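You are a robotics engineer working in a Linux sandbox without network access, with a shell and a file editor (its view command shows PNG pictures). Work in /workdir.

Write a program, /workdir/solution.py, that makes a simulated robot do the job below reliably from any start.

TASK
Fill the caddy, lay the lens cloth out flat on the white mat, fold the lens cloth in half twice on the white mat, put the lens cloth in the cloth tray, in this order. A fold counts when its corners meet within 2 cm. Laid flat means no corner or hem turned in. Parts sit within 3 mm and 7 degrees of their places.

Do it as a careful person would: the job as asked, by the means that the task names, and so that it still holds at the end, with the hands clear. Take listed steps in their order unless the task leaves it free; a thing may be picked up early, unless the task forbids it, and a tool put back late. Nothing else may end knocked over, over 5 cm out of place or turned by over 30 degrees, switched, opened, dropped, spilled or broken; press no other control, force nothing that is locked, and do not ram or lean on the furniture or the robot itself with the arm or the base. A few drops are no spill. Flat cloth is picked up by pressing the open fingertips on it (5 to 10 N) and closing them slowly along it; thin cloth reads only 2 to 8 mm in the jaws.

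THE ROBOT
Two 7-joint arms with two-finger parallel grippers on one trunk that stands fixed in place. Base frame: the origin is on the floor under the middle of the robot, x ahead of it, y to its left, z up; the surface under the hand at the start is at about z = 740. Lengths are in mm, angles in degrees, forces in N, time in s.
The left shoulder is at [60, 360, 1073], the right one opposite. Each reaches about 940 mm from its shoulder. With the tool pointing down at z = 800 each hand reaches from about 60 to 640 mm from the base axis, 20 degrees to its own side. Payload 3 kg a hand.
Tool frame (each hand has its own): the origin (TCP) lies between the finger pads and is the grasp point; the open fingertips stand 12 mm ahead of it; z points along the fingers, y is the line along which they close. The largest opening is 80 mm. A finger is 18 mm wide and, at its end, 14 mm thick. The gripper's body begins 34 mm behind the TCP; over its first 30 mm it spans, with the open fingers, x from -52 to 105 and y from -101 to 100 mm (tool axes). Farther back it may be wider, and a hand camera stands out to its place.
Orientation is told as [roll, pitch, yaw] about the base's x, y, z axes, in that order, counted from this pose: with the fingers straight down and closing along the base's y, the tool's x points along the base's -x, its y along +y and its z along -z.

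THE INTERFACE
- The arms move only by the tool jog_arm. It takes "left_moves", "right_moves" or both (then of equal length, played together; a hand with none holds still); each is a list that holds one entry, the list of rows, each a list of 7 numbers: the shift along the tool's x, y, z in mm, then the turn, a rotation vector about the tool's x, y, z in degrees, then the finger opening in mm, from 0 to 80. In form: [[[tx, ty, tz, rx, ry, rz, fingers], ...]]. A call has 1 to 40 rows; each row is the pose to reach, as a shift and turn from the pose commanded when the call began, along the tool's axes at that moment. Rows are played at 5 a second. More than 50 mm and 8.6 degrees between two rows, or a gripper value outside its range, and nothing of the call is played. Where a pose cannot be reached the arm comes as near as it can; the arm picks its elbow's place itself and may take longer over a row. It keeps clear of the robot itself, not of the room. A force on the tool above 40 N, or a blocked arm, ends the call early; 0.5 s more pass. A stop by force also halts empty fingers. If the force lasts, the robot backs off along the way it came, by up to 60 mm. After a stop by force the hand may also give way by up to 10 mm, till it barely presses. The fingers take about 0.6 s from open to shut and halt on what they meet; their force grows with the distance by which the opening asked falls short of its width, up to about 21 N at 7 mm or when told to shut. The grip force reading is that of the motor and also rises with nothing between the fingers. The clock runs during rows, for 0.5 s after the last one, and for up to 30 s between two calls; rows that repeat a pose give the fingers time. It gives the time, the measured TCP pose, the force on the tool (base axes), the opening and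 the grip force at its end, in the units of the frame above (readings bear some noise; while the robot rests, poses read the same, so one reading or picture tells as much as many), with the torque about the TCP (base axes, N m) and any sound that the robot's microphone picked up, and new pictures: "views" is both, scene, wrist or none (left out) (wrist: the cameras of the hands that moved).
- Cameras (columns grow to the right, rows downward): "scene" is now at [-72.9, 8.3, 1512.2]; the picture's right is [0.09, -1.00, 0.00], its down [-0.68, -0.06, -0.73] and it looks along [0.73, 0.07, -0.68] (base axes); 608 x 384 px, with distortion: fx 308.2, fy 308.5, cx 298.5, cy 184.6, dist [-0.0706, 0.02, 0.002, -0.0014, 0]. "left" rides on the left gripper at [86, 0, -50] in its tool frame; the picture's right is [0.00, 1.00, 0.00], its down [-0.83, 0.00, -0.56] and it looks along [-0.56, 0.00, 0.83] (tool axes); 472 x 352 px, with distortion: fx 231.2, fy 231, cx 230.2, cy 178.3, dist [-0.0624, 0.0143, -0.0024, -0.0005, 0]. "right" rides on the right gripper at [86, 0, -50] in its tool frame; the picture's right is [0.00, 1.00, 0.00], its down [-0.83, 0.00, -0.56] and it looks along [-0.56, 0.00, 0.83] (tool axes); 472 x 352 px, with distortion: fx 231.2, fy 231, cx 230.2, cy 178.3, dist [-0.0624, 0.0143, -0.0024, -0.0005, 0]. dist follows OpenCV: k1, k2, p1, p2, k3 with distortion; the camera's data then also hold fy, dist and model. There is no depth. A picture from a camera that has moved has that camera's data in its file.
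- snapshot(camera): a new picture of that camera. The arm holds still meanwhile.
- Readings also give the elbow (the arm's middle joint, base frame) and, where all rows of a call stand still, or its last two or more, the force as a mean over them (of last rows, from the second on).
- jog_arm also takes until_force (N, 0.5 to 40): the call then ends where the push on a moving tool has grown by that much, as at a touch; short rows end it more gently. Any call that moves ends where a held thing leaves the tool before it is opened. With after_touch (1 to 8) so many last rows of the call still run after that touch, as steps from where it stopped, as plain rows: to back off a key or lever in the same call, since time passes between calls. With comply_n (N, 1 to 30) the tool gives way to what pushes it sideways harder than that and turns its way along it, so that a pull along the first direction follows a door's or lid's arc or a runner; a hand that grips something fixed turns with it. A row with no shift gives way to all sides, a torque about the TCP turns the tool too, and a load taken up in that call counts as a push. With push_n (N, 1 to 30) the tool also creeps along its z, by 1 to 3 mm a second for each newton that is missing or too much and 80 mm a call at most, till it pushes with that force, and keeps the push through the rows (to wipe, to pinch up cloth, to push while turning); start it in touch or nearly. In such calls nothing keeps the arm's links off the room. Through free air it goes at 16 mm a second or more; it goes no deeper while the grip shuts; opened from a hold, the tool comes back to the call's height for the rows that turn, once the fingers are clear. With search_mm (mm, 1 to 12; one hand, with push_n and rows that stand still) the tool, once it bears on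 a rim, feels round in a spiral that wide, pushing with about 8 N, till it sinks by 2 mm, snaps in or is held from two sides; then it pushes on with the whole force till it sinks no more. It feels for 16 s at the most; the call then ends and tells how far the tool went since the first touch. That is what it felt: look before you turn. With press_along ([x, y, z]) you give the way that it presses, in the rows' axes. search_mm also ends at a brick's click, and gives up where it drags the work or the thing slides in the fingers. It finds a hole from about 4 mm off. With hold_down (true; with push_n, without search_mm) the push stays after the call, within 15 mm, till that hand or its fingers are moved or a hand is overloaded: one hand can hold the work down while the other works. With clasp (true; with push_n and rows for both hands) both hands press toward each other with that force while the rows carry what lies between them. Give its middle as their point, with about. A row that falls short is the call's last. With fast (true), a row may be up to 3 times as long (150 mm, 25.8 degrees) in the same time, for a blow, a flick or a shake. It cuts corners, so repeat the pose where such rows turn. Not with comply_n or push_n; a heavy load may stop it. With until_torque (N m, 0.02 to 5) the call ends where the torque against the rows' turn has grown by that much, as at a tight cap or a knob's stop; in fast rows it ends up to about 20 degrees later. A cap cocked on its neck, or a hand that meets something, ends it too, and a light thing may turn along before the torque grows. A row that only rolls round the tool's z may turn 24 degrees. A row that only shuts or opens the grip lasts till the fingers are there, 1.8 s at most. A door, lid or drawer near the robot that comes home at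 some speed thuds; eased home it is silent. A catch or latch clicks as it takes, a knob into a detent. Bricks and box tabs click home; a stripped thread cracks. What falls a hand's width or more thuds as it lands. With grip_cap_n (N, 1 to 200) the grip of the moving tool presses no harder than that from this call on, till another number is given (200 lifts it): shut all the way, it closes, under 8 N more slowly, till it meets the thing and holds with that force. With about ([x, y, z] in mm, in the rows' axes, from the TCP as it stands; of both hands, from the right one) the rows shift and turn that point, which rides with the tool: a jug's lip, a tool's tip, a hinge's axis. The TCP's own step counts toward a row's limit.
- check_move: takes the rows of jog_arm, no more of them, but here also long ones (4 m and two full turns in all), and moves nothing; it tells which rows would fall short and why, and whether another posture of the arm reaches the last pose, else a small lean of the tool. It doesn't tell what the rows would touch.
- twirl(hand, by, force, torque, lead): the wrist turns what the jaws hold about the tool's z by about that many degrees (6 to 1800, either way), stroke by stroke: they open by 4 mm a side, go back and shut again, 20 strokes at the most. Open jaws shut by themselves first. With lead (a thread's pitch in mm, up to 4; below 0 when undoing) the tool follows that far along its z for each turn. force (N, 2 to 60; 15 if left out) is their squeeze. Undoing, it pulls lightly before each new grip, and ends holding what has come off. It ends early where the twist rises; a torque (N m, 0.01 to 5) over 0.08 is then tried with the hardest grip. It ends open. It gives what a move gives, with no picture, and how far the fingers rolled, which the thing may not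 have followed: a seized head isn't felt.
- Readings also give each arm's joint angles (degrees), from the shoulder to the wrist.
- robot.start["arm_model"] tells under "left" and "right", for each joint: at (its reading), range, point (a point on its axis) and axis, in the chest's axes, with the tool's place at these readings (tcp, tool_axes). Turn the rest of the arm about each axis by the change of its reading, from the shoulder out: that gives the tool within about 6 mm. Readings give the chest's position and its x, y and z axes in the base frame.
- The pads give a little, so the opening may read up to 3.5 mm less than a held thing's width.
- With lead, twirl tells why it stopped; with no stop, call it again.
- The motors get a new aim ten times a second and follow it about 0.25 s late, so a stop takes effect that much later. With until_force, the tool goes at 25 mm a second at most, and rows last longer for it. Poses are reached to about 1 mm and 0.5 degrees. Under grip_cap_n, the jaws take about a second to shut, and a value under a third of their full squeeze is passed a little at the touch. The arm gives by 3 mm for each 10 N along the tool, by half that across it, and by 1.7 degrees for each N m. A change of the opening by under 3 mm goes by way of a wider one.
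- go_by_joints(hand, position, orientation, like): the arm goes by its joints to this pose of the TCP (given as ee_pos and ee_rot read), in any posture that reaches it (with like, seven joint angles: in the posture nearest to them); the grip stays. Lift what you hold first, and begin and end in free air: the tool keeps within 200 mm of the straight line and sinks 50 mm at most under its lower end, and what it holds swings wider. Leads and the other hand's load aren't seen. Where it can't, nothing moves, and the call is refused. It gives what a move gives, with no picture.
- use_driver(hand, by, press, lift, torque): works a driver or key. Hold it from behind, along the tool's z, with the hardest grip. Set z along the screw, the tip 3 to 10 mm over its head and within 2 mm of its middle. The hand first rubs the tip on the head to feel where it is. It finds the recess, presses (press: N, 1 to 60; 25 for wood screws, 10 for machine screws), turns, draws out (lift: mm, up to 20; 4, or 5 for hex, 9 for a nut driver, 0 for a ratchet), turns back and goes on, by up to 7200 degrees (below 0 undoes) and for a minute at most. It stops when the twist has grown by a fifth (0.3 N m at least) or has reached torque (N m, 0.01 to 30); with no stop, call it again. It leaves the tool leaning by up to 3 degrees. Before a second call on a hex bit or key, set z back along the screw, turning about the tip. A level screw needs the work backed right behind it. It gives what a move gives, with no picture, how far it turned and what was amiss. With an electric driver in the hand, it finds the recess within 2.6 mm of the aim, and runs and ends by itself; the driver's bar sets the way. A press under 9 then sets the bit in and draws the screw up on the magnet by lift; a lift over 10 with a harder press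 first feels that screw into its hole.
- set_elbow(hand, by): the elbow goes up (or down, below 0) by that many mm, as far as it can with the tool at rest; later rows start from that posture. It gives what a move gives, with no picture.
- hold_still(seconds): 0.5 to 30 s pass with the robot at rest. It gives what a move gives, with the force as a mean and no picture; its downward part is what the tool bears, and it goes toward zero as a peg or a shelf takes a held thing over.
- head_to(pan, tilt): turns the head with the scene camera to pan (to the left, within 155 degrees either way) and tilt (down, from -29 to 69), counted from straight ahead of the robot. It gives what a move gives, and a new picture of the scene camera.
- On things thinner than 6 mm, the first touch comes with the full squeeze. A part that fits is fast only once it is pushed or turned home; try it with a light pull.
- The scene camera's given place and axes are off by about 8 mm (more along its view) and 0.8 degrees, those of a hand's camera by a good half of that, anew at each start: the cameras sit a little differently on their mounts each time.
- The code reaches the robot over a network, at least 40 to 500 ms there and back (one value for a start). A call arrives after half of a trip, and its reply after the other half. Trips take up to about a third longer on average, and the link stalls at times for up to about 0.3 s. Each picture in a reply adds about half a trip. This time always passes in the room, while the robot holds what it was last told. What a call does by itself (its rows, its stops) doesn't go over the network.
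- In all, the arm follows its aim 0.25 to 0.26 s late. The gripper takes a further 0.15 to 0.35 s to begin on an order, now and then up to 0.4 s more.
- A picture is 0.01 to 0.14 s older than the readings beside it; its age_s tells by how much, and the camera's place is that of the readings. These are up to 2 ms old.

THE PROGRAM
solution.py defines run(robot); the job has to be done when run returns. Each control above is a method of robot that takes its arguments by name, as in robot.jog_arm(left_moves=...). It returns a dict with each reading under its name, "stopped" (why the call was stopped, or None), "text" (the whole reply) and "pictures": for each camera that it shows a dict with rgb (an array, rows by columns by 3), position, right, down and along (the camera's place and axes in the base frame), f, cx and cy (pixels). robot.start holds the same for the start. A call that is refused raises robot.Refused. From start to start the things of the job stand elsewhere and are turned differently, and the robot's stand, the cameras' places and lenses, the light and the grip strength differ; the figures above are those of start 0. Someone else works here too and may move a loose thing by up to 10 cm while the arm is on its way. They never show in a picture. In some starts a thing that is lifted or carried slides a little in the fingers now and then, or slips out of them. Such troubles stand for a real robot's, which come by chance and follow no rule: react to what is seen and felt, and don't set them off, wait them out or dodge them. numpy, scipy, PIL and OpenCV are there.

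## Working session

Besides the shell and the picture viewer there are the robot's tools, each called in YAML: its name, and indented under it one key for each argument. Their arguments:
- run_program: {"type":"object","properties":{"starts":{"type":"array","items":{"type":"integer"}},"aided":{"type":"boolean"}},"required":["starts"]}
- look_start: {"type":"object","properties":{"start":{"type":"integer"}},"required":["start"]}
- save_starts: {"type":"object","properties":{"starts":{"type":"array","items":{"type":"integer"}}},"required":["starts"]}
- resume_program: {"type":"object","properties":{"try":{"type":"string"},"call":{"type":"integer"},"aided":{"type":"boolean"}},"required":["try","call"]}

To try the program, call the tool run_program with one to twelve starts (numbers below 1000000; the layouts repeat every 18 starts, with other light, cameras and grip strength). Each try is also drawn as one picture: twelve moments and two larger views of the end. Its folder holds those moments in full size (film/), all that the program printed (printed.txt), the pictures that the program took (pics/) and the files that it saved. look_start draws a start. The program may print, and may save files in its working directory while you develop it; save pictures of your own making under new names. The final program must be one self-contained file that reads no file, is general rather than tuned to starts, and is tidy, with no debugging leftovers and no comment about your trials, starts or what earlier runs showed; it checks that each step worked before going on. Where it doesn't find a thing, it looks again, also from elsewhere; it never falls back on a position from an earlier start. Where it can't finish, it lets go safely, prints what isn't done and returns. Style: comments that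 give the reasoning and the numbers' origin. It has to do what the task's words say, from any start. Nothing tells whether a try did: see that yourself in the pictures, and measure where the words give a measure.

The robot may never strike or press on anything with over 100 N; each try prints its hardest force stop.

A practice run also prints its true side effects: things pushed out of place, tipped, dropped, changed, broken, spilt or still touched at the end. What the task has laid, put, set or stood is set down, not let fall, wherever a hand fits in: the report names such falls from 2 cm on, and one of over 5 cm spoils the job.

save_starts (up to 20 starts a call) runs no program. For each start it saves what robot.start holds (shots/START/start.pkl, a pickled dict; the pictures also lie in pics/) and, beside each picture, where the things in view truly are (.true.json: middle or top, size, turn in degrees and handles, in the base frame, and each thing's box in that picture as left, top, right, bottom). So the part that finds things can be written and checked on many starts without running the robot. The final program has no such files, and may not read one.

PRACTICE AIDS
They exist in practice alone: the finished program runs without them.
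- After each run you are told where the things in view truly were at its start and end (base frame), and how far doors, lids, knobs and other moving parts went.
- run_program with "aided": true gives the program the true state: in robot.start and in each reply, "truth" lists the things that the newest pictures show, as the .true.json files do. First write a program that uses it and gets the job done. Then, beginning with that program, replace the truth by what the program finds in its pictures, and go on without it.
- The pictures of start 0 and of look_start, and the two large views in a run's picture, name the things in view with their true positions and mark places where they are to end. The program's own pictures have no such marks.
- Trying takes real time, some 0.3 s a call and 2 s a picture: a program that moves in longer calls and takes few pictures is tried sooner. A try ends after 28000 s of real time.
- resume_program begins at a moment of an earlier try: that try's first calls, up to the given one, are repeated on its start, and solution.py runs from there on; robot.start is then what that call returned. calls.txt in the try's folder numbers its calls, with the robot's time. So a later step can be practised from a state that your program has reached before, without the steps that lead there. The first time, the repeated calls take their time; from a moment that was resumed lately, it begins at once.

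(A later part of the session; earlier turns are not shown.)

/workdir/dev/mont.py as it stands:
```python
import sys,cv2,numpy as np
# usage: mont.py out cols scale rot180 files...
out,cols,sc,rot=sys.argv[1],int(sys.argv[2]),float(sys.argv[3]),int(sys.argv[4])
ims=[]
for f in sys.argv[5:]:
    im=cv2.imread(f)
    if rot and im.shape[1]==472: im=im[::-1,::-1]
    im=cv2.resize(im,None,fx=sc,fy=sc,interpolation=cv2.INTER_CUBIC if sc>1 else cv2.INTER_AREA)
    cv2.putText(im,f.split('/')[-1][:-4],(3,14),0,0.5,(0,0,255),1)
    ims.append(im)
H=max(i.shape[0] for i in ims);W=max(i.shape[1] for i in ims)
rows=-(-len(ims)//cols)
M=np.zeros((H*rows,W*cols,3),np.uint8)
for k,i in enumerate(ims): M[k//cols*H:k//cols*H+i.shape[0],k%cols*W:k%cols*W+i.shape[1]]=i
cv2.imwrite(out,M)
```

View /workdir/tmp/a.png

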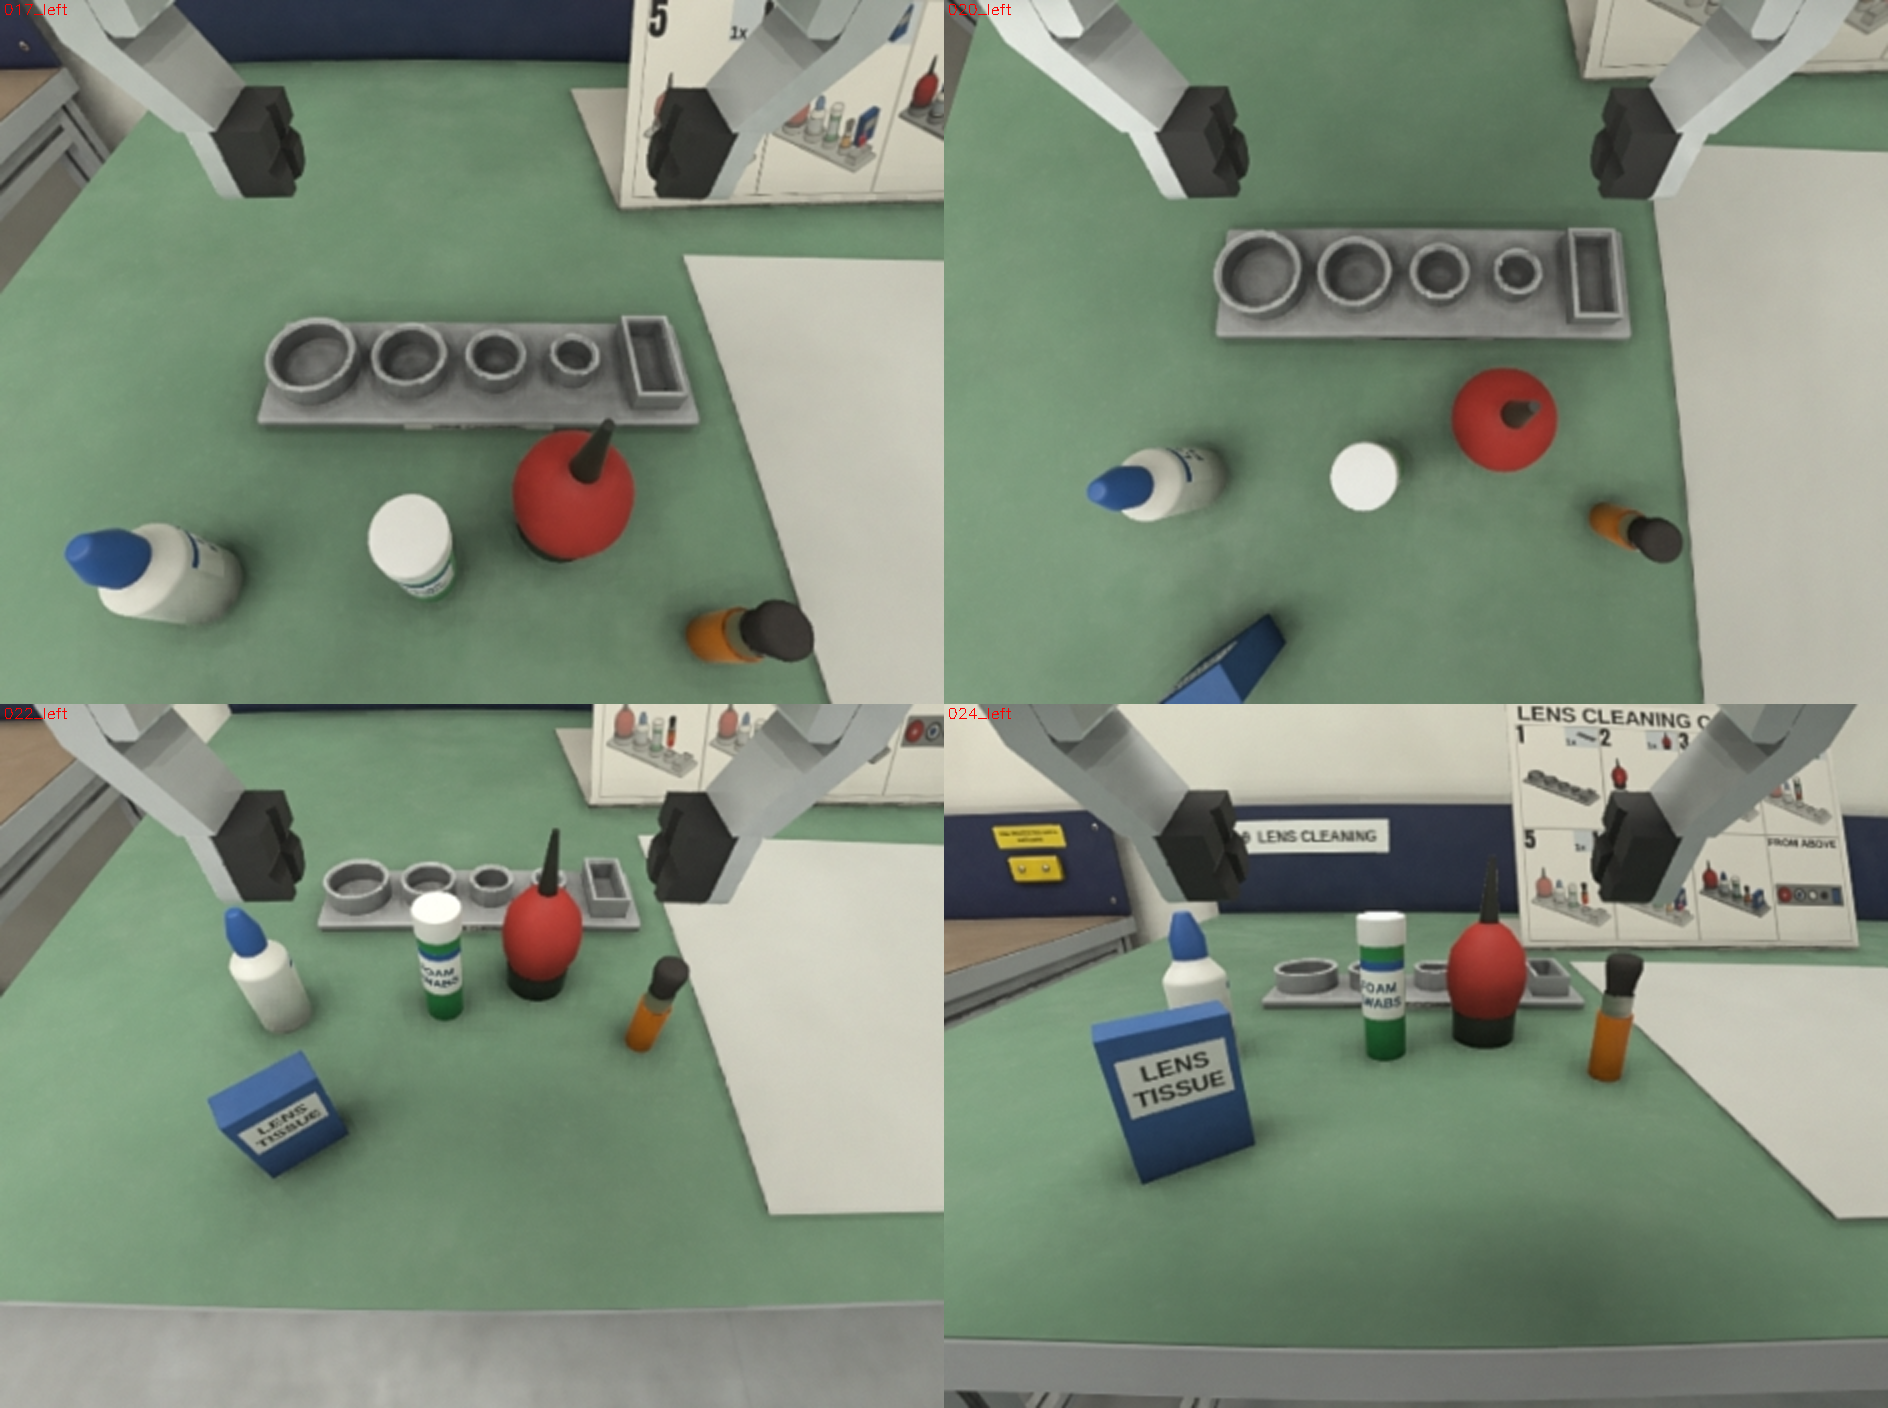

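```bash
cd /workdir; ls runs/007_start0/pics runs/008_start0/pics | tr '\n' ' '; tail -12 runs/007_start0/calls.txt | cut -c1-200; tail -12 runs/007_start0/printed.txt | cut -c1-330; sed -n '62,200p' runs/007_start0/solution.py
```

```text
runs/007_start0/pics: 050_left.json 050_left.png 054_scene.json 054_scene.png 056_right.json 056_right.png 060_right.json 060_right.png 062_scene.json 062_scene.png 068_scene.json 068_scene.png 069_left.json 069_left.png 071_scene.json 071_scene.png 074_right.json 074_right.png  runs/008_start0/pics: 077_right.json 077_right.png 082_right.json 082_right.png 085_right.json 085_right.png 087_right.json 087_right.png 089_scene.json 089_scene.png 50 64.6 s jog_arm
51 65.4 s jog_arm
52 66.3 s jog_arm
53 67.1 s jog_arm
54 67.9 s jog_arm
55 67.9 s snapshot
56 68.0 s snapshot
57 72.8 s jog_arm
58 72.9 s snapshot
59 74.5 s jog_arm
60 77.2 s jog_arm
61 77.3 s snapshot
t=67.1 left want [ 720  288 1050] at [720.6, 288.3, 1050.4] rot [0.2, -0.2, -90.0] w 1.8 F [-0.2, -1.2, -0.3] stop None j [-16.  23.  27.  92. -11.  66. -77.]
t=67.1 right want [ 720  -88 1050] at [719.8, -87.8, 1050.3] rot [0.1, -0.1, 89.8] w 1.7 F [0.1, 0.6, 1.3] stop None j [ 44.  35. -30.  76.  18.  74. -76.]
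t=67.9 left want [ 720  294 1050] at [720.0, 293.6, 1049.7] rot [-0.4, 0.3, -90.0] w 1.8 F [-0.2, -0.4, 0.7] stop None j [-16.  24.  26.  92. -11.  67. -78.]
t=67.9 right want [ 720  -94 1050] at [720.2, -93.9, 1049.2] rot [0.1, -0.1, 89.8] w 1.7 F [-0.2, 0.6, -0.4] stop None j [ 44.  34. -30.  77.  18.  73. -77.]
   CLOTH [717.0, 102.0, 1007.0] own [[720.0, 302.0, 1031.0], [709.0, 134.0, 897.0], [720.0, -91.0, 1023.0], [719.0, 93.0, 902.0]] top 1058.0 open 0.17 {}
t=72.8 left want [580 292 765] at [581.1, 291.4, 765.0] rot [10.0, -0.1, -90.1] w 1.8 F [0.8, -0.1, -0.5] stop None j [ -6.  31.   8. 134. -36.   7. -54.]
t=72.8 right want [580 -92 765] at [580.6, -93.1, 765.8] rot [-10.2, 0.1, 90.3] w 1.7 F [0.2, 1.4, 0.7] stop None j [ 54.  39. -22. 122.  30.  15. -82.]
   CLOTH [619.0, 103.0, 751.0] own [[584.0, 300.0, 747.0], [732.0, 134.0, 743.0], [585.0, -91.0, 741.0], [722.0, 98.0, 748.0]] top 777.0 open 0.39 {}
t=74.5 right grip 25 at [580.7, -93.6, 765.0] w 25.0 gf 0.0 F [-1.0, 0.5, 0.7] stop None
t=77.2 right want [640  30 930] at [640.3  30.  929.7] rot [-0.5, 0.3, 19.8] w 25.0 F [0.4, -1.6, -0.1] stop None j [67.5, 43.9, -43.4, 87.8, 32.2, 61.8, -3.4]
   CLOTH [617.0, 107.0, 747.0] own [[584.0, 300.0, 746.0], [731.0, 134.0, 743.0], [576.0, -85.0, 742.0], [722.0, 98.0, 748.0]] top 771.0 open 0.44 {}
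93.42309975624084
    return Rot.from_euler('yx',[-out,side],degrees=True).as_matrix()@ori(yaw=yaw)
def run(robot):
    b=Bot(robot); t0=time.time(); b.grip['left']=0
    b.go('left',([620,100,1250],ori(yaw=-90)))
    robot.hold_still(seconds=1)
    t=b.cloth()
    c=np.array(t['own_corners'][2])
    R=ori(yaw=90,pitch=-60)
    g=c+[0,3,18]
    b.go('right',(g-R[:,2]*80,R,60))
    b.snap('right')
    b.go('right',(g,R),step=20)
    b.hold('right',0,4)
    b.snap('right')
    b.go2([([720,260,1050],ori(yaw=-90))],[([720,-60,1050],ori(yaw=90))],step=30)
    b.cloth()
    for d in (170,176,182,188,194):
        b.go2([([720,100+d,1050],ori(yaw=-90))],[([720,100-d,1050],ori(yaw=90))],step=25)
        if abs(b.last['left_force'][1])>1.8: break
    b.cloth(); b.snap('left')
    def both(x,z,out): return ([x,100+d-2,z],lean(-90,out)),([x,100-d+2,z],lean(90,out))
    W=[both(780,970,10),both(770,930,10),both(680,820,10),both(600,775,10),both(580,765,10)]
    b.go2(*zip(*W),step=22); b.cloth()
    b.hold('right',25,3)
    b.go('right',([570,100-d-30,800],None),([640,30,930],ori(yaw=20)))
    t=b.cloth(b.snap('right'))
    print(time.time()-t0)
```

```bash
cd /workdir; ls runs/011_start0/pics | grep png | tr '\n' ' '; python3 dev/mont.py tmp/a.png 2 1.5 1 runs/007_start0/pics/062_scene.png runs/007_start0/pics/069_left.png runs/007_start0/pics/074_right.png runs/008_start0/pics/082_right.png
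```

```text
098_right.png 100_scene.png 102_scene.png 103_left.png 104_right.png 106_scene.png 108_scene.png 109_left.png 110_right.png 115_right.png 
```

View /workdir/tmp/a.png

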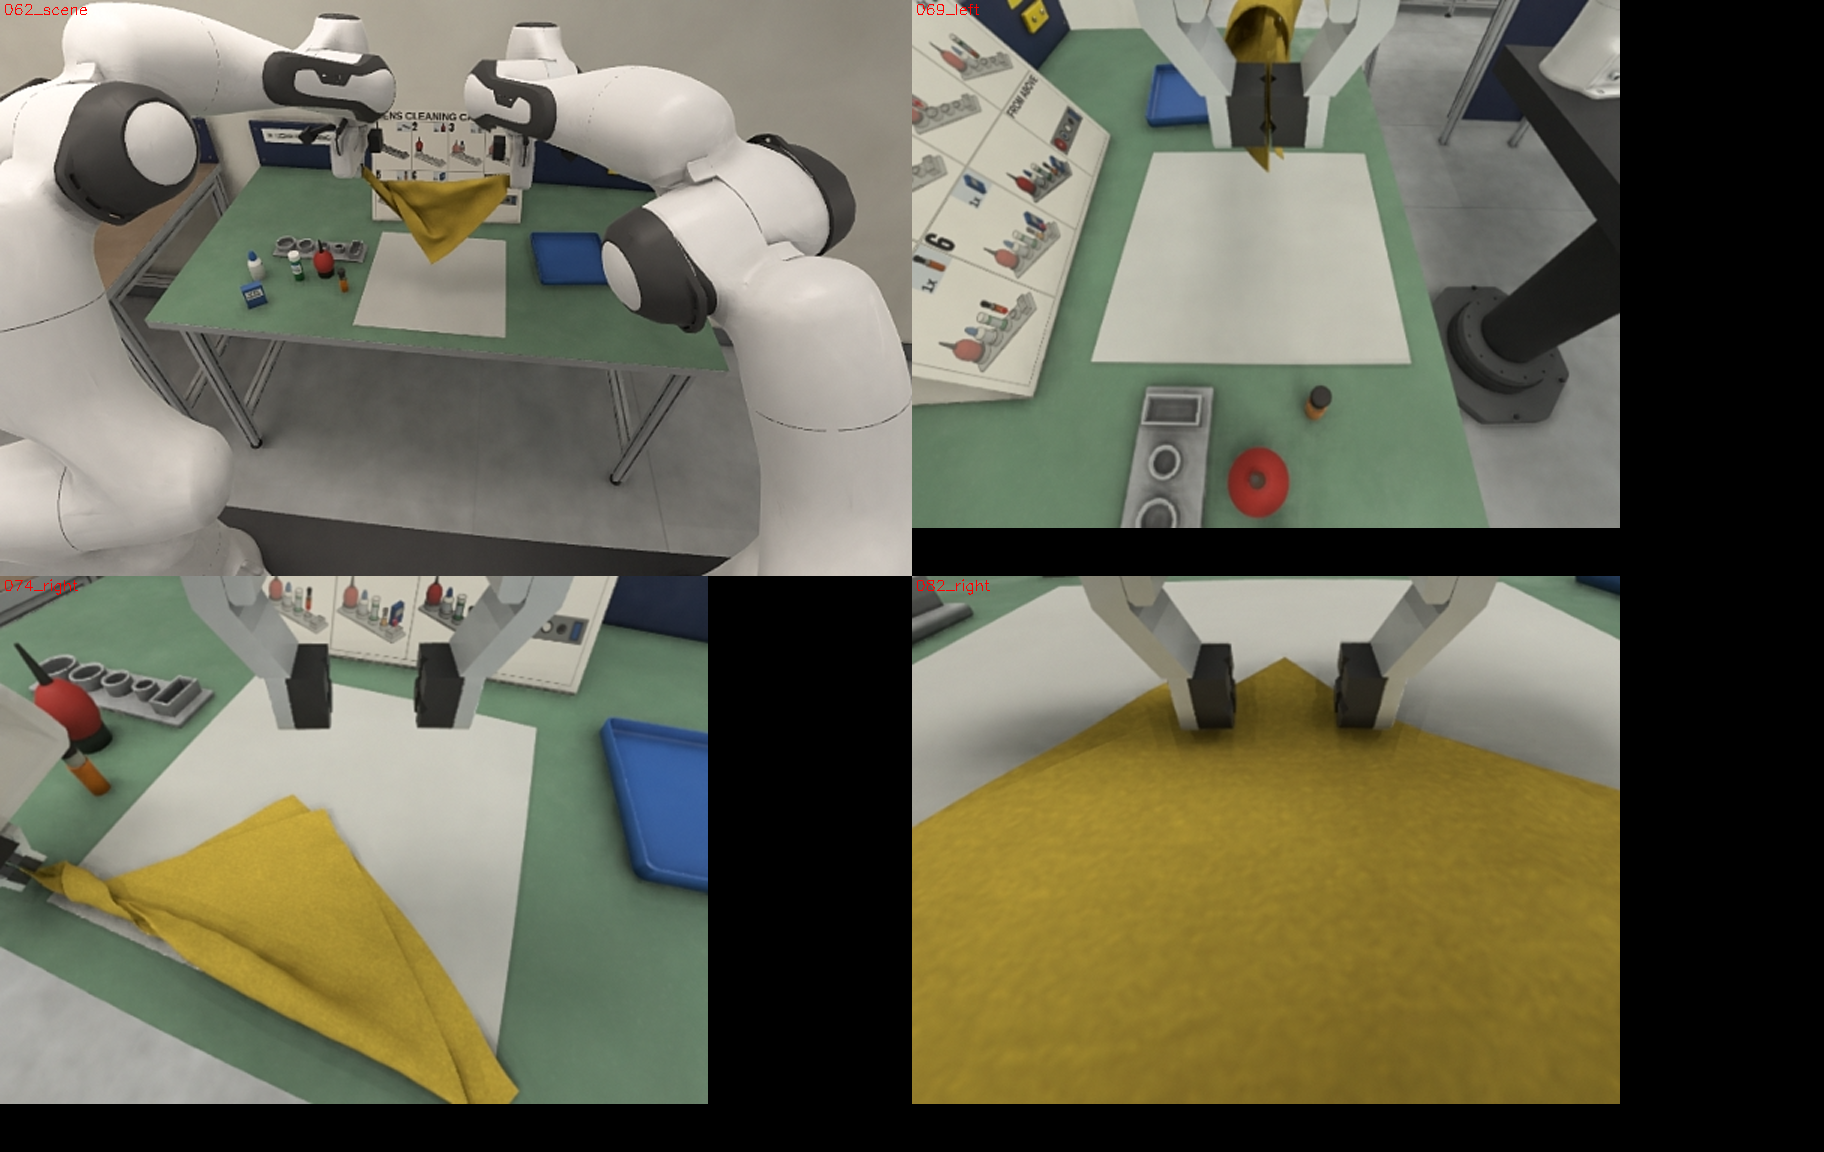

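```bash
mkdir -p /workdir/src; cd /workdir; cat > src/00_head.py <<'EOF'
"""Fill the lens-cleaning caddy, lay the lens cloth flat on the mat, fold it twice and put it in its tray.

Lengths are in mm, angles in degrees, forces in N, places in the base frame.
"""
import itertools

import cv2
import numpy as np
from scipy import ndimage
from scipy.optimize import least_squares, minimize
from scipy.spatial.transform import Rotation


class Trouble(Exception):
    """A step that cannot be finished."""


def unit(v):
    v = np.asarray(v, float)
    return v / max(np.linalg.norm(v), 1e-9)


def heading(degrees):
    return np.array([np.cos(np.radians(degrees)), np.sin(np.radians(degrees))])


def azimuth(v):
    return float(np.degrees(np.arctan2(v[1], v[0])))


def wrap(degrees, period=360.0):
    return (degrees + period / 2) % period - period / 2


def left_of(v):
    return np.array([-v[1], v[0]])


def dist(a, b):
    return float(np.linalg.norm(np.asarray(a, float) - np.asarray(b, float)))

EOF
cat > src/10_arms.py <<'EOF'

# ---------------------------------------------------------------------------------------------- arms
#
# A pose is [x, y, z, yaw, lean_x, lean_y]: the tool points down, is turned by yaw about the vertical, and its
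# fingers then swing toward the lean vector by that vector's length. The hand camera looks toward the azimuth
# "yaw" and the fingers close across it. Yaw is never wrapped, so straight lines between poses wind the wrist
# in a known way.

HANDS = ("left", "right")
SIDE = {"left": 1.0, "right": -1.0}
OTHER = {"left": "right", "right": "left"}
SHOULDER = {h: np.array([60.0, 360.0 * SIDE[h], 1073.0]) for h in HANDS}
DOWN = np.diag([-1.0, 1.0, -1.0])
TIP = 12.0              # the fingertips stand this far ahead of the TCP
# From the arm model: shoulder to wrist centre at full stretch, and the wrist centre's offsets from the TCP.
STRETCH, WRIST_BACK, WRIST_ASIDE = 719.0, 207.0, 88.0
# The last joint turns from -209 to 119, so yaw may differ this much from the arm's own azimuth (left arm;
# the right one is its mirror image). 20 degrees are kept in hand, since the elbow's place shifts the limit.
YAW_RANGE = (-189.0, 99.0)


def pose(xy, z, yaw=0.0, lean=(0.0, 0.0)):
    return np.array([xy[0], xy[1], z, yaw, lean[0], lean[1]], float)


def shifted(p, x=0.0, y=0.0, z=0.0):
    return p + [x, y, z, 0, 0, 0]


def at_height(p, z):
    return shifted(p, z=z - p[2])


def swing(lean):
    return Rotation.from_rotvec([lean[1], -lean[0], 0.0], degrees=True).as_matrix()


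def axes(p):
    """The tool's x, y and z as columns."""
    c, s = heading(p[3])
    return swing(p[4:]) @ np.array([[c, -s, 0], [s, c, 0], [0, 0, 1]]) @ DOWN


def pose_of(position, rotation, near_yaw):
    z = rotation[:, 2]
    lean = unit(z[:2]) * np.degrees(np.arccos(np.clip(-z[2], -1, 1)))
    yaw = azimuth((swing(lean).T @ rotation @ DOWN)[:, 0])
    return np.array([*position, near_yaw + wrap(yaw - near_yaw), *lean])


def outward(hand, xy):
    return unit(np.asarray(xy[:2]) - SHOULDER[hand][:2])


def spare_reach(hand, p):
    """How much farther the arm could stretch at this pose; below 0 it falls short."""
    z = axes(p)[:, 2]
    to_shoulder = SHOULDER[hand] - (p[:3] - WRIST_BACK * z)
    along = to_shoulder @ z
    return STRETCH - np.hypot(along, np.linalg.norm(to_shoulder - along * z) - WRIST_ASIDE)


def yaw_room(hand, p):
    """Degrees left before the wrist's stop."""
    turn = SIDE[hand] * (p[3] - azimuth(outward(hand, p)))
    return min(turn - YAW_RANGE[0], YAW_RANGE[1] - turn)


def within_reach(hand, p, spare=15.0, most=70.0):
    """The pose, leaned outward just as far as the reach needs."""
    q = p.copy()
    while spare_reach(hand, q) < spare and np.linalg.norm(q[4:]) < most:
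        q[4:] += outward(hand, q)
    return q


class Arms:
    """Moves the hands through poses and keeps the newest readings."""

    def __init__(self, robot):
        self.robot = robot
        self.reply = robot.start
        self.aim = {h: np.zeros(6) for h in HANDS}
        self.opening = {h: float(np.clip(robot.start[h + "_gripper_width"], 0, 80)) for h in HANDS}
        for hand in HANDS:
            self.aim[hand] = self.measured(hand)

    def measured(self, hand):
        rotation = Rotation.from_euler("xyz", self.reply[hand + "_ee_rot"], degrees=True).as_matrix() @ DOWN
        return pose_of(self.reply[hand + "_ee_pos"], rotation, self.aim[hand][3])

    def width(self, hand):
        return self.reply[hand + "_gripper_width"]

    def force(self, hand):
        return np.array(self.reply[hand + "_force"], float)

    def move(self, ways, step=45.0, turn=8.0, rest=0, **options):
        """ways: for each hand a list of poses, or of (pose, opening); both lists are played in step.

        step and turn are the most that a row may shift and turn, rest the number of rows that stand still at
        the end. Tells whether the way was played to its end.
        """
        rows = {h: [(self.aim[h], self.opening[h])] for h in ways}
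        for leg in zip(*ways.values()):
            goals = {h: w if isinstance(w, tuple) else (w, rows[h][-1][1]) for h, w in zip(ways, leg)}
            gaps = {h: goals[h][0] - rows[h][-1][0] for h in ways}
            count = max(max(np.linalg.norm(d[:3]) / step, (abs(d[3]) + np.linalg.norm(d[4:])) / turn, 1)
                        for d in gaps.values())
            count = int(np.ceil(count - 1e-6))
            for h in ways:
                start = rows[h][-1][0]
                rows[h] += [(start + gaps[h] * (i + 1) / count, goals[h][1]) for i in range(count)]
        return self.play({h: r[1:] + r[-1:] * rest for h, r in rows.items()}, **options)

    def play(self, rows, **options):
        """Plays (pose, opening) rows, in as many calls as it takes."""
        while any(rows.values()):
            moves = {h: self._relative(h, r[:40]) for h, r in rows.items()}
            count = min(len(m) for m in moves.values())
            self.reply = self.robot.jog_arm(**{h + "_moves": [m[:count]] for h, m in moves.items()}, **options)
            for h in rows:
                goal, self.opening[h] = rows[h][count - 1]
                self.aim[h] = goal.copy()
                # After a stop, a push or a pose out of reach the robot aims at where the tool has got to.
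                astray = dist(self.measured(h)[:3], goal[:3]) > 12
                if self.reply["stopped"] or "push_n" in options or astray:
                    self.aim[h] = self.measured(h)
            if self.reply["stopped"]:
                return False
            rows = {h: r[count:] for h, r in rows.items()}
        return True

    def _relative(self, hand, rows):
        """Rows in the tool's axes, as far as a rotation vector tells them without doubt (under a half turn)."""
        start, base, out = self.aim[hand], axes(self.aim[hand]), []
        for p, opening in rows:
            turn = Rotation.from_matrix(base.T @ axes(p)).as_rotvec(degrees=True)
            if np.linalg.norm(turn) > 165:
                break
            out.append([float(v) for v in (*(base.T @ (p[:3] - start[:3])), *turn, np.clip(opening, 0, 80))])
        return out

    def go(self, hand, *way, **options):
        return self.move({hand: list(way)}, **options)

    def trim(self, hand, goal):
        """Takes out what is left between the resting tool and the goal."""
        for _ in range(2):
            now = self.measured(hand)
            if dist(now[:3], goal[:3]) < 0.4 and dist(now[3:], goal[3:]) < 0.4:
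                break
            self.aim[hand] = now
            self.go(hand, goal, rest=2)
        self.aim[hand] = goal.copy()

    def grip(self, openings, rows=3, **options):
        """Sets the fingers of one hand or of both, with the tool standing still."""
        return self.play({h: [(self.aim[h], w)] * rows for h, w in openings.items()}, **options)

    def wait(self, seconds):
        self.reply = self.robot.hold_still(seconds=seconds)

EOF
cat > dev/dbg.py <<'EOF'

# ---- development aids (never part of the final program)
import pickle, time
_T0=time.time()
def truth_of(r,name):
    for t in r.get('truth',[]) or []:
        if t['name']==name: return t
def keep(obj,name):
    pickle.dump(obj,open(name+'.pkl','wb'))
def say(arms,tag,hands=HANDS):
    r=arms.reply
    print(f"[{r['clock']:.0f}s] {tag} "+' | '.join(f"{h[0]} {np.round(arms.measured(h),1).tolist()} w{arms.width(h)} F{r[h+'_force']}" for h in hands)+(f" STOP {r['stopped']}" if r['stopped'] else ''))
def tcloth(r,tag=''):
    t=truth_of(r,'lens cloth')
    if t: print('   CLOTH',tag,[[int(v) for v in c] for c in t['own_corners']],'top',t['top_z'],'open',t['lies_open'])
    return t
EOF
cat > dev/e1.py <<'EOF'

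def run(robot):
    A=Arms(robot); A.opening['left']=0
    A.grip({'left':25},3)
    p=A.aim['left']; A.go('left',shifted(p,-10,30,40),pose((420,600),1000,-30))
    h='right'
    def trial(tag,xy,yaw,w,F,rate=5,lift=45,back=(0,0)):
        p=pose(xy,790,yaw)
        A.go(h,(p,w),at_height(p,763))
        A.go(h,at_height(p,745),step=4,until_force=2)
        z0=A.measured(h)[2]
        gs=[w,w,w]+list(np.arange(w-rate,0,-rate))+[0,0]
        t=A.reply['clock']
        A.play({h:[(A.aim[h],g) for g in gs]},push_n=F)
        say(A,f'{tag} z0 {z0:.1f} dt {A.reply["clock"]-t:.1f}',[h])
        A.go(h,shifted(at_height(p,756+lift),*back),step=20,rest=1)
        say(A,'lifted',[h]); tcloth(robot.snapshot(camera=h)); robot.snapshot(camera='scene')
        A.go(h,at_height(p,762),step=20)
        A.go(h,at_height(p,745),step=4,until_force=2)
        gs=[0,0]+list(np.arange(8,w+1,8))+[w,w]
        A.play({h:[(A.aim[h],g) for g in gs]},push_n=4)
        A.go(h,at_height(p,830),step=30)
        tcloth(robot.snapshot(camera=h),'after')
    trial('mid F10 w60',(655,90),0,60,10)
    trial('mid F20 w44',(655,90),0,44,20)
    # across the right hem, outer finger on the mat
    trial('scoop hem',(664,20),52,60,5)
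    print(time.time()-_T0)
EOF
cat src/00_head.py src/10_arms.py dev/dbg.py dev/e1.py > solution.py; python3 -c "import solution"
```

```text
(no output)
```

resume_program:
  try: "007_start0"
  call: 61
  aided: true

```text
start 0: the program ran to its end; ended at 141 s after 35 calls; force stops 1, the hardest at 40 N; side effects: none; picture: runs/013_start0/film.png
truly, at the start (base frame, mm): air blower middle [728.0, 377.0, 794.0], turned 11.0 degrees; fluid bottle middle [697.0, 539.0, 782.0], turned 88.0 degrees; swab tube middle [704.0, 437.0, 780.0], turned -103.0 degrees; dust brush middle [677.0, 316.0, 773.0], turned 123.0 degrees; tissue pack middle [609.0, 508.0, 770.0], turned -55.0 degrees; lens cloth middle [636.0, -218.0, 760.0], its own corners [[706.0, -206.0, 741.0], [669.0, -293.0, 753.0], [651.0, -304.0, 744.0], [641.0, -154.0, 741.0]], 22% lying open; white mat top [740.0, 100.0, 742.0], turned -90.0 degrees; clean tray top [850.0, -239.0, 744.0], turned -83.0 degrees; cloth tray middle [850.0, -239.0, 750.0], turned -83.0 degrees
truly, at the end (base frame, mm): air blower middle [728.0, 377.0, 794.0], turned 11.0 degrees; fluid bottle middle [697.0, 539.0, 782.0], turned 88.0 degrees; swab tube middle [704.0, 437.0, 780.0], turned -103.0 degrees; dust brush middle [677.0, 316.0, 773.0], turned 123.0 degrees; tissue pack middle [609.0, 508.0, 770.0], turned -55.0 degrees; lens cloth middle [625.0, 101.0, 747.0], its own corners [[633.0, 273.0, 742.0], [731.0, 134.0, 743.0], [578.0, -91.0, 741.0], [737.0, 73.0, 744.0]], 46% lying open; white mat top [740.0, 100.0, 742.0], turned -90.0 degrees; cloth tray middle [850.0, -239.0, 750.0], turned -83.0 degrees; leaflet middle [1070.0, 106.0, 873.0], turned -85.0 degrees; caddy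 middle [810.0, 415.0, 752.0], turned -90.0 degrees
[90s] mid F10 w60 z0 756.8 dt 4.9 r [656.4, 91.5, 755.9, 0.0, 0.3, 0.4] w2.1 F[0.7, -0.6, 10.7]
[91s] lifted r [653.6, 90.7, 794.8, 0.0, 0.0, -0.1] w2.1 F[0.1, -0.8, 0.4]
   CLOTH  [[633, 273, 742], [731, 134, 743], [596, -84, 746], [708, 92, 808]] top 811.0 open 0.42
   CLOTH after [[634, 273, 742], [731, 134, 743], [577, -89, 741], [724, 100, 749]] top 768.0 open 0.45
[109s] mid F20 w44 z0 756.4 dt 9.0 r [657.6, 89.6, 755.9, -0.1, 0.2, 0.1] w4.2 F[-1.9, -2.7, 19.8]
[111s] lifted r [652.5, 90.2, 789.4, 0.4, -0.4, -0.0] w1.7 F[-0.1, -0.9, -0.2]
   CLOTH  [[634, 273, 743], [731, 134, 743], [581, -88, 751], [707, 69, 787]] top 789.0 open 0.44
   CLOTH after [[633, 274, 742], [731, 134, 743], [576, -89, 741], [725, 87, 744]] top 768.0 open 0.45
[132s] scoop hem z0 755.9 dt 6.1 r [664.0, 20.2, 756.1, 52.0, 0.0, 0.2] w1.9 F[-0.3, -0.8, 5.3]
[134s] lifted r [663.0, 19.5, 798.4, 52.1, -0.1, 0.1] w1.9 F[1.0, 0.0, -1.1]
   CLOTH  [[633, 273, 742], [731, 134, 743], [579, -91, 746], [742, 71, 743]] top 800.0 open 0.44
   CLOTH after [[633, 273, 742], [731, 134, 743], [578, -91, 741], [737, 73, 744]] top 765.0 open 0.46
179.93837809562683
```

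```bash
cd /workdir; ls runs/013_start0/pics | grep png | tr '\n' ' '; python3 dev/mont.py tmp/a.png 3 1 1 $(ls runs/013_start0/pics/*.png | tail -9); tail -36 runs/013_start0/calls.txt | tr '\n' ';'
```

```text
078_right.png 087_right.png 088_scene.png 094_right.png 100_right.png 101_scene.png 107_right.png 113_right.png 114_scene.png 120_right.png 61 77.3 s snapshot;62 78.9 s jog_arm;63 81.7 s jog_arm;64 83.3 s jog_arm;65 84.7 s jog_arm;66 89.6 s jog_arm;67 91.0 s jog_arm;68 91.0 s snapshot;69 91.1 s snapshot;70 92.1 s jog_arm;71 93.1 s jog_arm;72 96.7 s jog_arm;73 98.0 s jog_arm;74 98.0 s snapshot;75 99.0 s jog_arm;76 100.2 s jog_arm;77 109.2 s jog_arm;78 111.0 s jog_arm;79 111.1 s snapshot;80 111.2 s snapshot;81 112.4 s jog_arm;82 113.4 s jog_arm;83 121.3 s jog_arm;84 122.5 s jog_arm;85 122.7 s snapshot;86 124.8 s jog_arm;87 126.1 s jog_arm;88 132.2 s jog_arm;89 133.6 s jog_arm;90 133.7 s snapshot;91 133.7 s snapshot;92 134.7 s jog_arm;93 135.9 s jog_arm;94 139.6 s jog_arm;95 141.0 s jog_arm;96 141.1 s snapshot;
```

View /workdir/tmp/a.png

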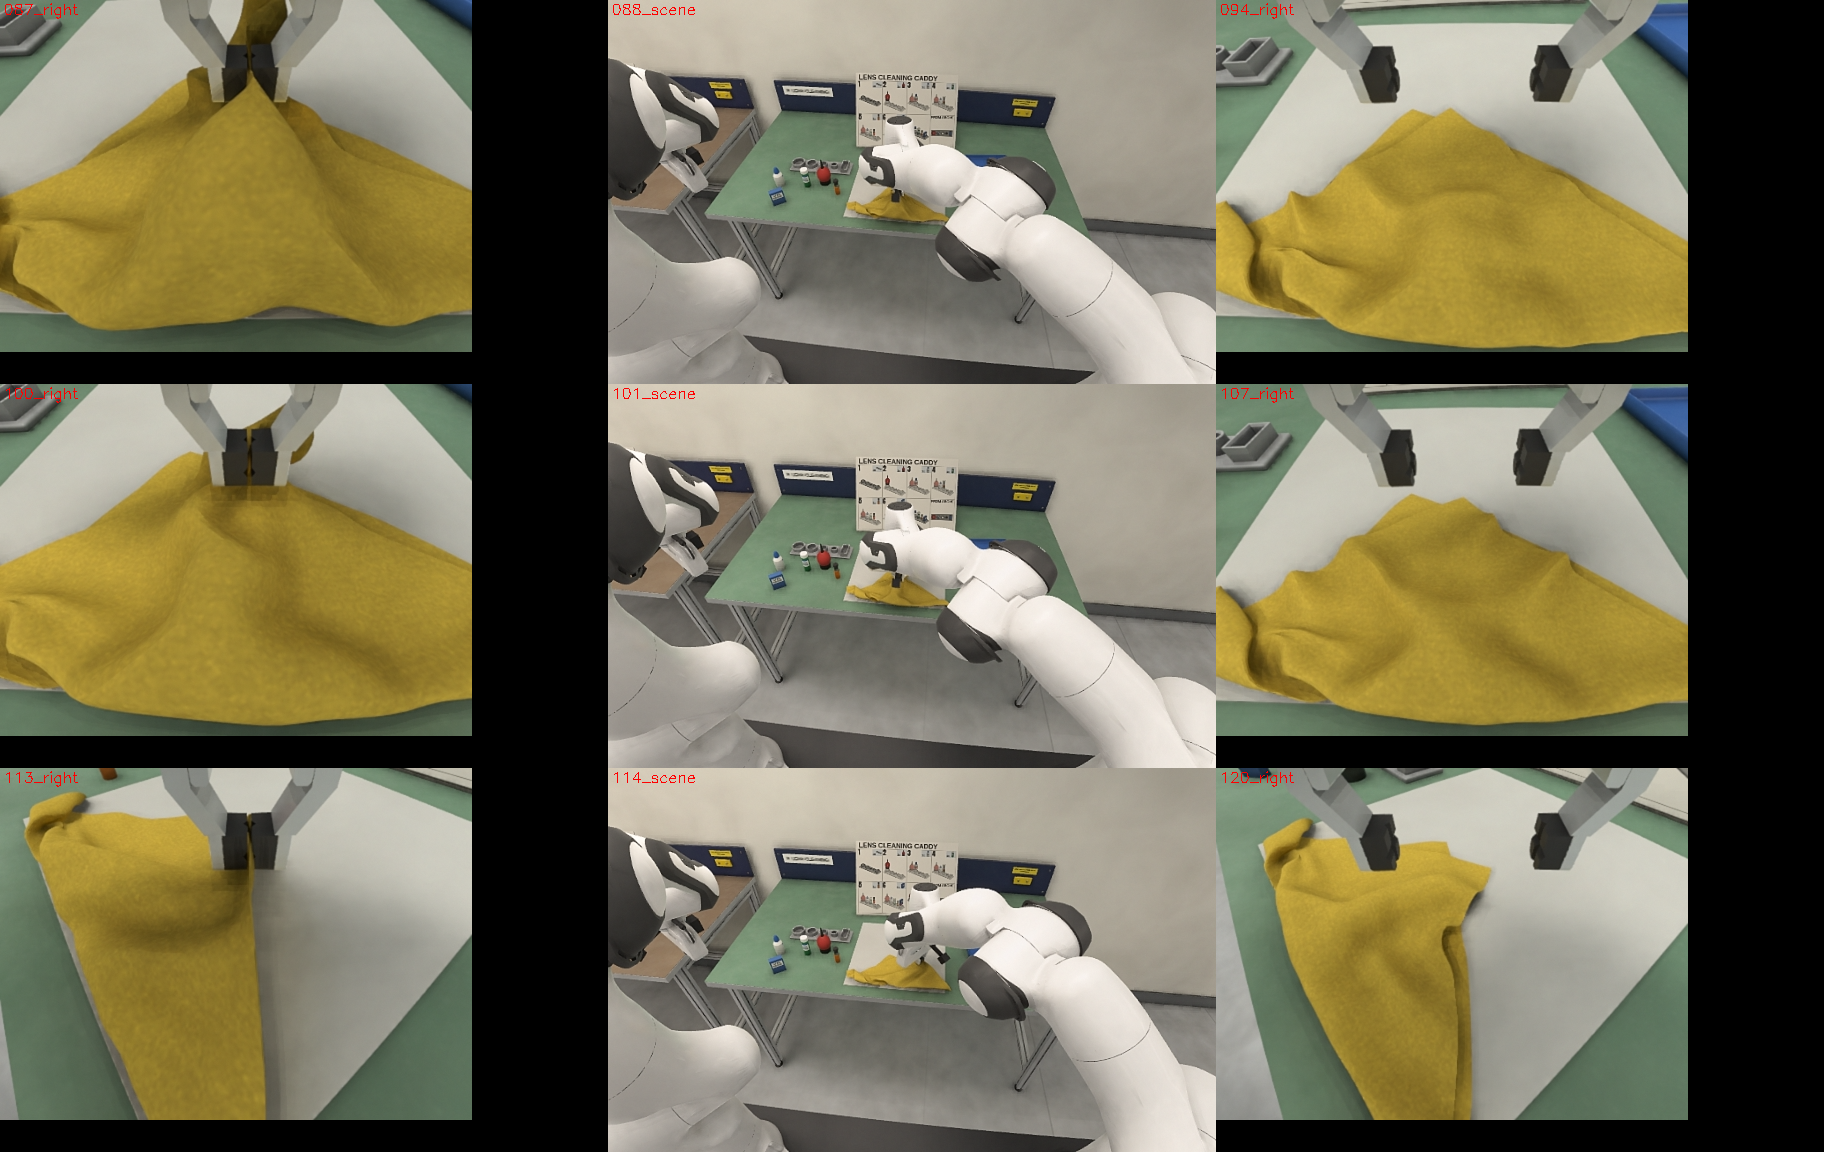

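```bash
cd /workdir; cat > src/20_view.py <<'EOF'

# ------------------------------------------------------------------------------------------- pictures

TABLE = 740.0           # the task's figure for the work surface
MAT_TOP = TABLE + 2.0


class View:
    """A picture with its camera. mounts[name] is that camera's true place on its mount: a shift and a turn
    in the camera's own axes, found by calibrate(). whites[name] is how that camera shows the white mat."""

    def __init__(self, name, picture, mounts, whites):
        self.name, self.mounts, self.whites = name, mounts, whites
        self.raw = np.asarray(picture["rgb"], np.float32)
        self.size = self.raw.shape[1::-1]
        self.given_place = np.array(picture["position"], float)
        given = np.array([picture["right"], picture["down"], picture["along"]], float).T
        self.given_axes = Rotation.from_matrix(given).as_matrix()
        self.focal = np.array([picture["f"], picture.get("fy", picture["f"])], float)
        self.centre = np.array([picture["cx"], picture["cy"]], float)
        self.lens = np.array(picture.get("dist", np.zeros(5)), float)

    @property
    def place(self):
        return self.given_place + self.given_axes @ self.mounts[self.name][:3]

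    @property
    def axes(self):
        return self.given_axes @ Rotation.from_rotvec(self.mounts[self.name][3:], degrees=True).as_matrix()

    @property
    def rgb(self):
        """Colours with the mat's white as 1, which takes out the camera's cast and brightness."""
        return self.raw / self.whites[self.name]

    def pixels(self, points):
        """Where points show; those behind the camera or far outside its field go to (-1000, -1000)."""
        q = (np.asarray(points, float) - self.place) @ self.axes
        x, y = (q[..., i] / np.maximum(q[..., 2], 1e-3) for i in (0, 1))
        r2 = x * x + y * y
        seen = (q[..., 2] > 1) & (r2 < 3.0)
        x, y, r2 = x * seen, y * seen, r2 * seen
        k1, k2, p1, p2, k3 = self.lens
        gain = 1 + r2 * (k1 + r2 * (k2 + r2 * k3))
        bent = np.stack([x * gain + 2 * p1 * x * y + p2 * (r2 + 2 * x * x),
                         y * gain + 2 * p2 * x * y + p1 * (r2 + 2 * y * y)], -1)
        return np.where(seen[..., None], bent * self.focal + self.centre, -1000.0)

    def rays(self, pixels):
        pixels = np.asarray(pixels, float)
        flat = cv2.undistortPointsIter(((pixels - self.centre) / self.focal).reshape(-1, 1, 2), np.eye(3), self.lens,
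                                       None, None, (cv2.TERM_CRITERIA_COUNT, 20, 0)).reshape(-1, 2)
        return (np.c_[flat, np.ones(len(flat))] @ self.axes.T).reshape(pixels.shape[:-1] + (3,))

    def on_plane(self, pixels, z):
        rays = self.rays(pixels)
        return self.place + rays * ((z - self.place[2]) / rays[..., 2:])

    def inside(self, pixels, margin=1.0):
        return np.all((pixels >= margin) & (pixels <= np.array(self.size) - 1 - margin), -1)


def sample(image, pixels):
    """Values of an image between its pixels; 0 outside it."""
    flat = np.asarray(pixels, np.float32).reshape(-1, 2)
    width = 1000        # OpenCV takes maps of under 32767 rows and columns
    padded = np.zeros((-(-len(flat) // width) * width, 2), np.float32)
    padded[:len(flat)] = flat
    out = cv2.remap(np.asarray(image, np.float32), padded.reshape(-1, width, 2), None, cv2.INTER_LINEAR)
    return out.reshape((-1,) + image.shape[2:])[:len(flat)].reshape(np.shape(pixels)[:-1] + image.shape[2:])


def lifted(xy, z):
    xy = np.asarray(xy, float)
    return np.concatenate([xy, np.broadcast_to(z, xy.shape[:-1])[..., None]], -1)


class Grid:
    """A map of the table: rows along x, columns along y."""

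    def __init__(self, low, high, cell):
        self.low, self.cell = np.array(low, float), cell
        self.xy = np.stack(np.meshgrid(np.arange(low[0], high[0], cell), np.arange(low[1], high[1], cell),
                                       indexing="ij"), -1)

    def place(self, row_column):
        return self.low + np.asarray(row_column, float) * self.cell

    def value(self, image, xy):
        return sample(image, ((np.asarray(xy) - self.low) / self.cell)[..., ::-1])

    def of(self, view, image, z=MAT_TOP):
        return sample(image, view.pixels(lifted(self.xy, z)))

EOF
cat > dev/load.py <<'EOF'
import sys,json,glob,pickle,os
import numpy as np,cv2
sys.path.insert(0,'/workdir')
def lib():
    ns={}
    src=''.join(open(f).read() for f in sorted(glob.glob('/workdir/src/*.py')))
    open('/workdir/tmp/_lib.py','w').write(src)
    sys.path.insert(0,'/workdir/tmp')
    import importlib,_lib
    importlib.reload(_lib)
    return _lib
def pic(path):
    base=path.rsplit('.',1)[0] if path.endswith(('.png','.json')) else path
    d=json.load(open(base+'.json')); d['rgb']=cv2.imread(base+'.png')[...,::-1].copy()
    return d
def camname(path): return os.path.basename(path).split('.')[0].split('_')[-1]
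def zero(): return {c:np.zeros(6) for c in('left','right','scene')},{c:np.array([200.,200,200]) for c in('left','right','scene')}
EOF
cat runs/007_start0/pics/074_right.json; python3 - <<'EOF'
import sys; sys.path.insert(0,'/workdir/dev')
from load import *
L=lib(); m,w=zero()
v=L.View('right',pic('/workdir/runs/007_start0/pics/074_right'),m,w)
for p in [(325,810),(350,855),(400,955),(465,1100),(518,1090),(430,960),(295,797)]:
    u=np.array([471-p[0]/1.5,351-(p[1]-576)/1.5]); print(p,v.on_plane(u,744).round(0))
r=pickle.load(open('/workdir/runs/003_start0/g_left.pkl','rb')); print({k:v for k,v in r['pictures']['left'].items() if k!='rgb'})
EOF
```

```text
{"position": [559.4, 1.9, 981.0], "right": [-0.3432, 0.9393, -0.0077], "down": [0.7783, 0.2889, 0.5575], "along": [0.5258, 0.1853, -0.8301], "f": 231.2, "cx": 230.2, "cy": 178.3, "fy": 231.0, "dist": [-0.0624, 0.0143, -0.0024, -0.0005, 0], "model": "radial", "age_s": 0.027}(325, 810) [723.  93. 744.]
(350, 855) [689.  57. 744.]
(400, 955) [627.  -3. 744.]
(465, 1100) [563. -60. 744.]
(518, 1090) [577. -88. 744.]
(430, 960) [631. -23. 744.]
(295, 797) [727. 124. 744.]
{'position': array([673.5, 415.4, 969.6]), 'right': array([-0.002 ,  1.    , -0.0033]), 'down': array([0.8243, 0.0036, 0.5662]), 'along': array([ 0.5662, -0.0017, -0.8243]), 'f': 231.2, 'cx': 230.2, 'cy': 178.3, 'fy': 231.0, 'dist': array([-0.0624,  0.0143, -0.0024, -0.0005,  0.    ]), 'model': 'radial', 'age_s': 0.026}
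```

```bash
cd /workdir; cat >> dev/dbg.py <<'EOF'
_play=Arms.play
def _loud(self,rows,**o):
    ok=_play(self,rows,**o)
    if not ok and 'until_force' not in o: say(self,'!! stopped',list(rows))
    return ok
Arms.play=_loud
EOF
cat > dev/e1.py <<'EOF'

def run(robot):
    A=Arms(robot); A.opening['left']=0
    A.grip({'left':25},3)
    p=A.aim['left']; A.go('left',shifted(p,-10,30,40),pose((420,600),1000,-30))
    h='right'
    def trial(tag,edge,out,roll,w,F,rate=5,lift=45,gap=8):
        n=heading(out); xy=np.array(edge)-n*(w/2-gap)
        p=pose(xy,790,out+90,-n*roll)
        A.go(h,(p,w),at_height(p,763))
        A.go(h,at_height(p,745),step=4,until_force=2)
        z0=A.measured(h)[2]
        robot.snapshot(camera=h)
        gs=[w,w,w]+list(np.arange(w-rate,0,-rate))+[0,0]
        t=A.reply['clock']
        A.play({h:[(A.aim[h],g) for g in gs]},push_n=F)
        say(A,f'{tag} z0 {z0:.1f} dt {A.reply["clock"]-t:.1f}',[h])
        tcloth(robot.snapshot(camera=h))
        A.go(h,at_height(p,756+lift),step=20,rest=1)
        say(A,'lifted',[h]); tcloth(robot.snapshot(camera=h))
        A.go(h,at_height(p,762),step=20)
        A.go(h,at_height(p,745),step=4,until_force=2)
        gs=[0,0]+list(np.arange(8,w+1,8))+[w,w]
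        A.play({h:[(A.aim[h],g) for g in gs]},push_n=4)
        A.go(h,at_height(p,830),step=30)
        tcloth(robot.snapshot(camera=h),'after')
    trial('roll 2.5 F5',(680,46),-43,2.5,60,5)
    trial('roll 0 F10',(640,-10),-43,0,60,10)
    trial('roll 5 F5',(680,46),-43,5,60,5)
    print(time.time()-_T0)
EOF
cat src/00_head.py src/10_arms.py dev/dbg.py dev/e1.py > solution.py; python3 -c "import solution"
```

```text
(no output)
```

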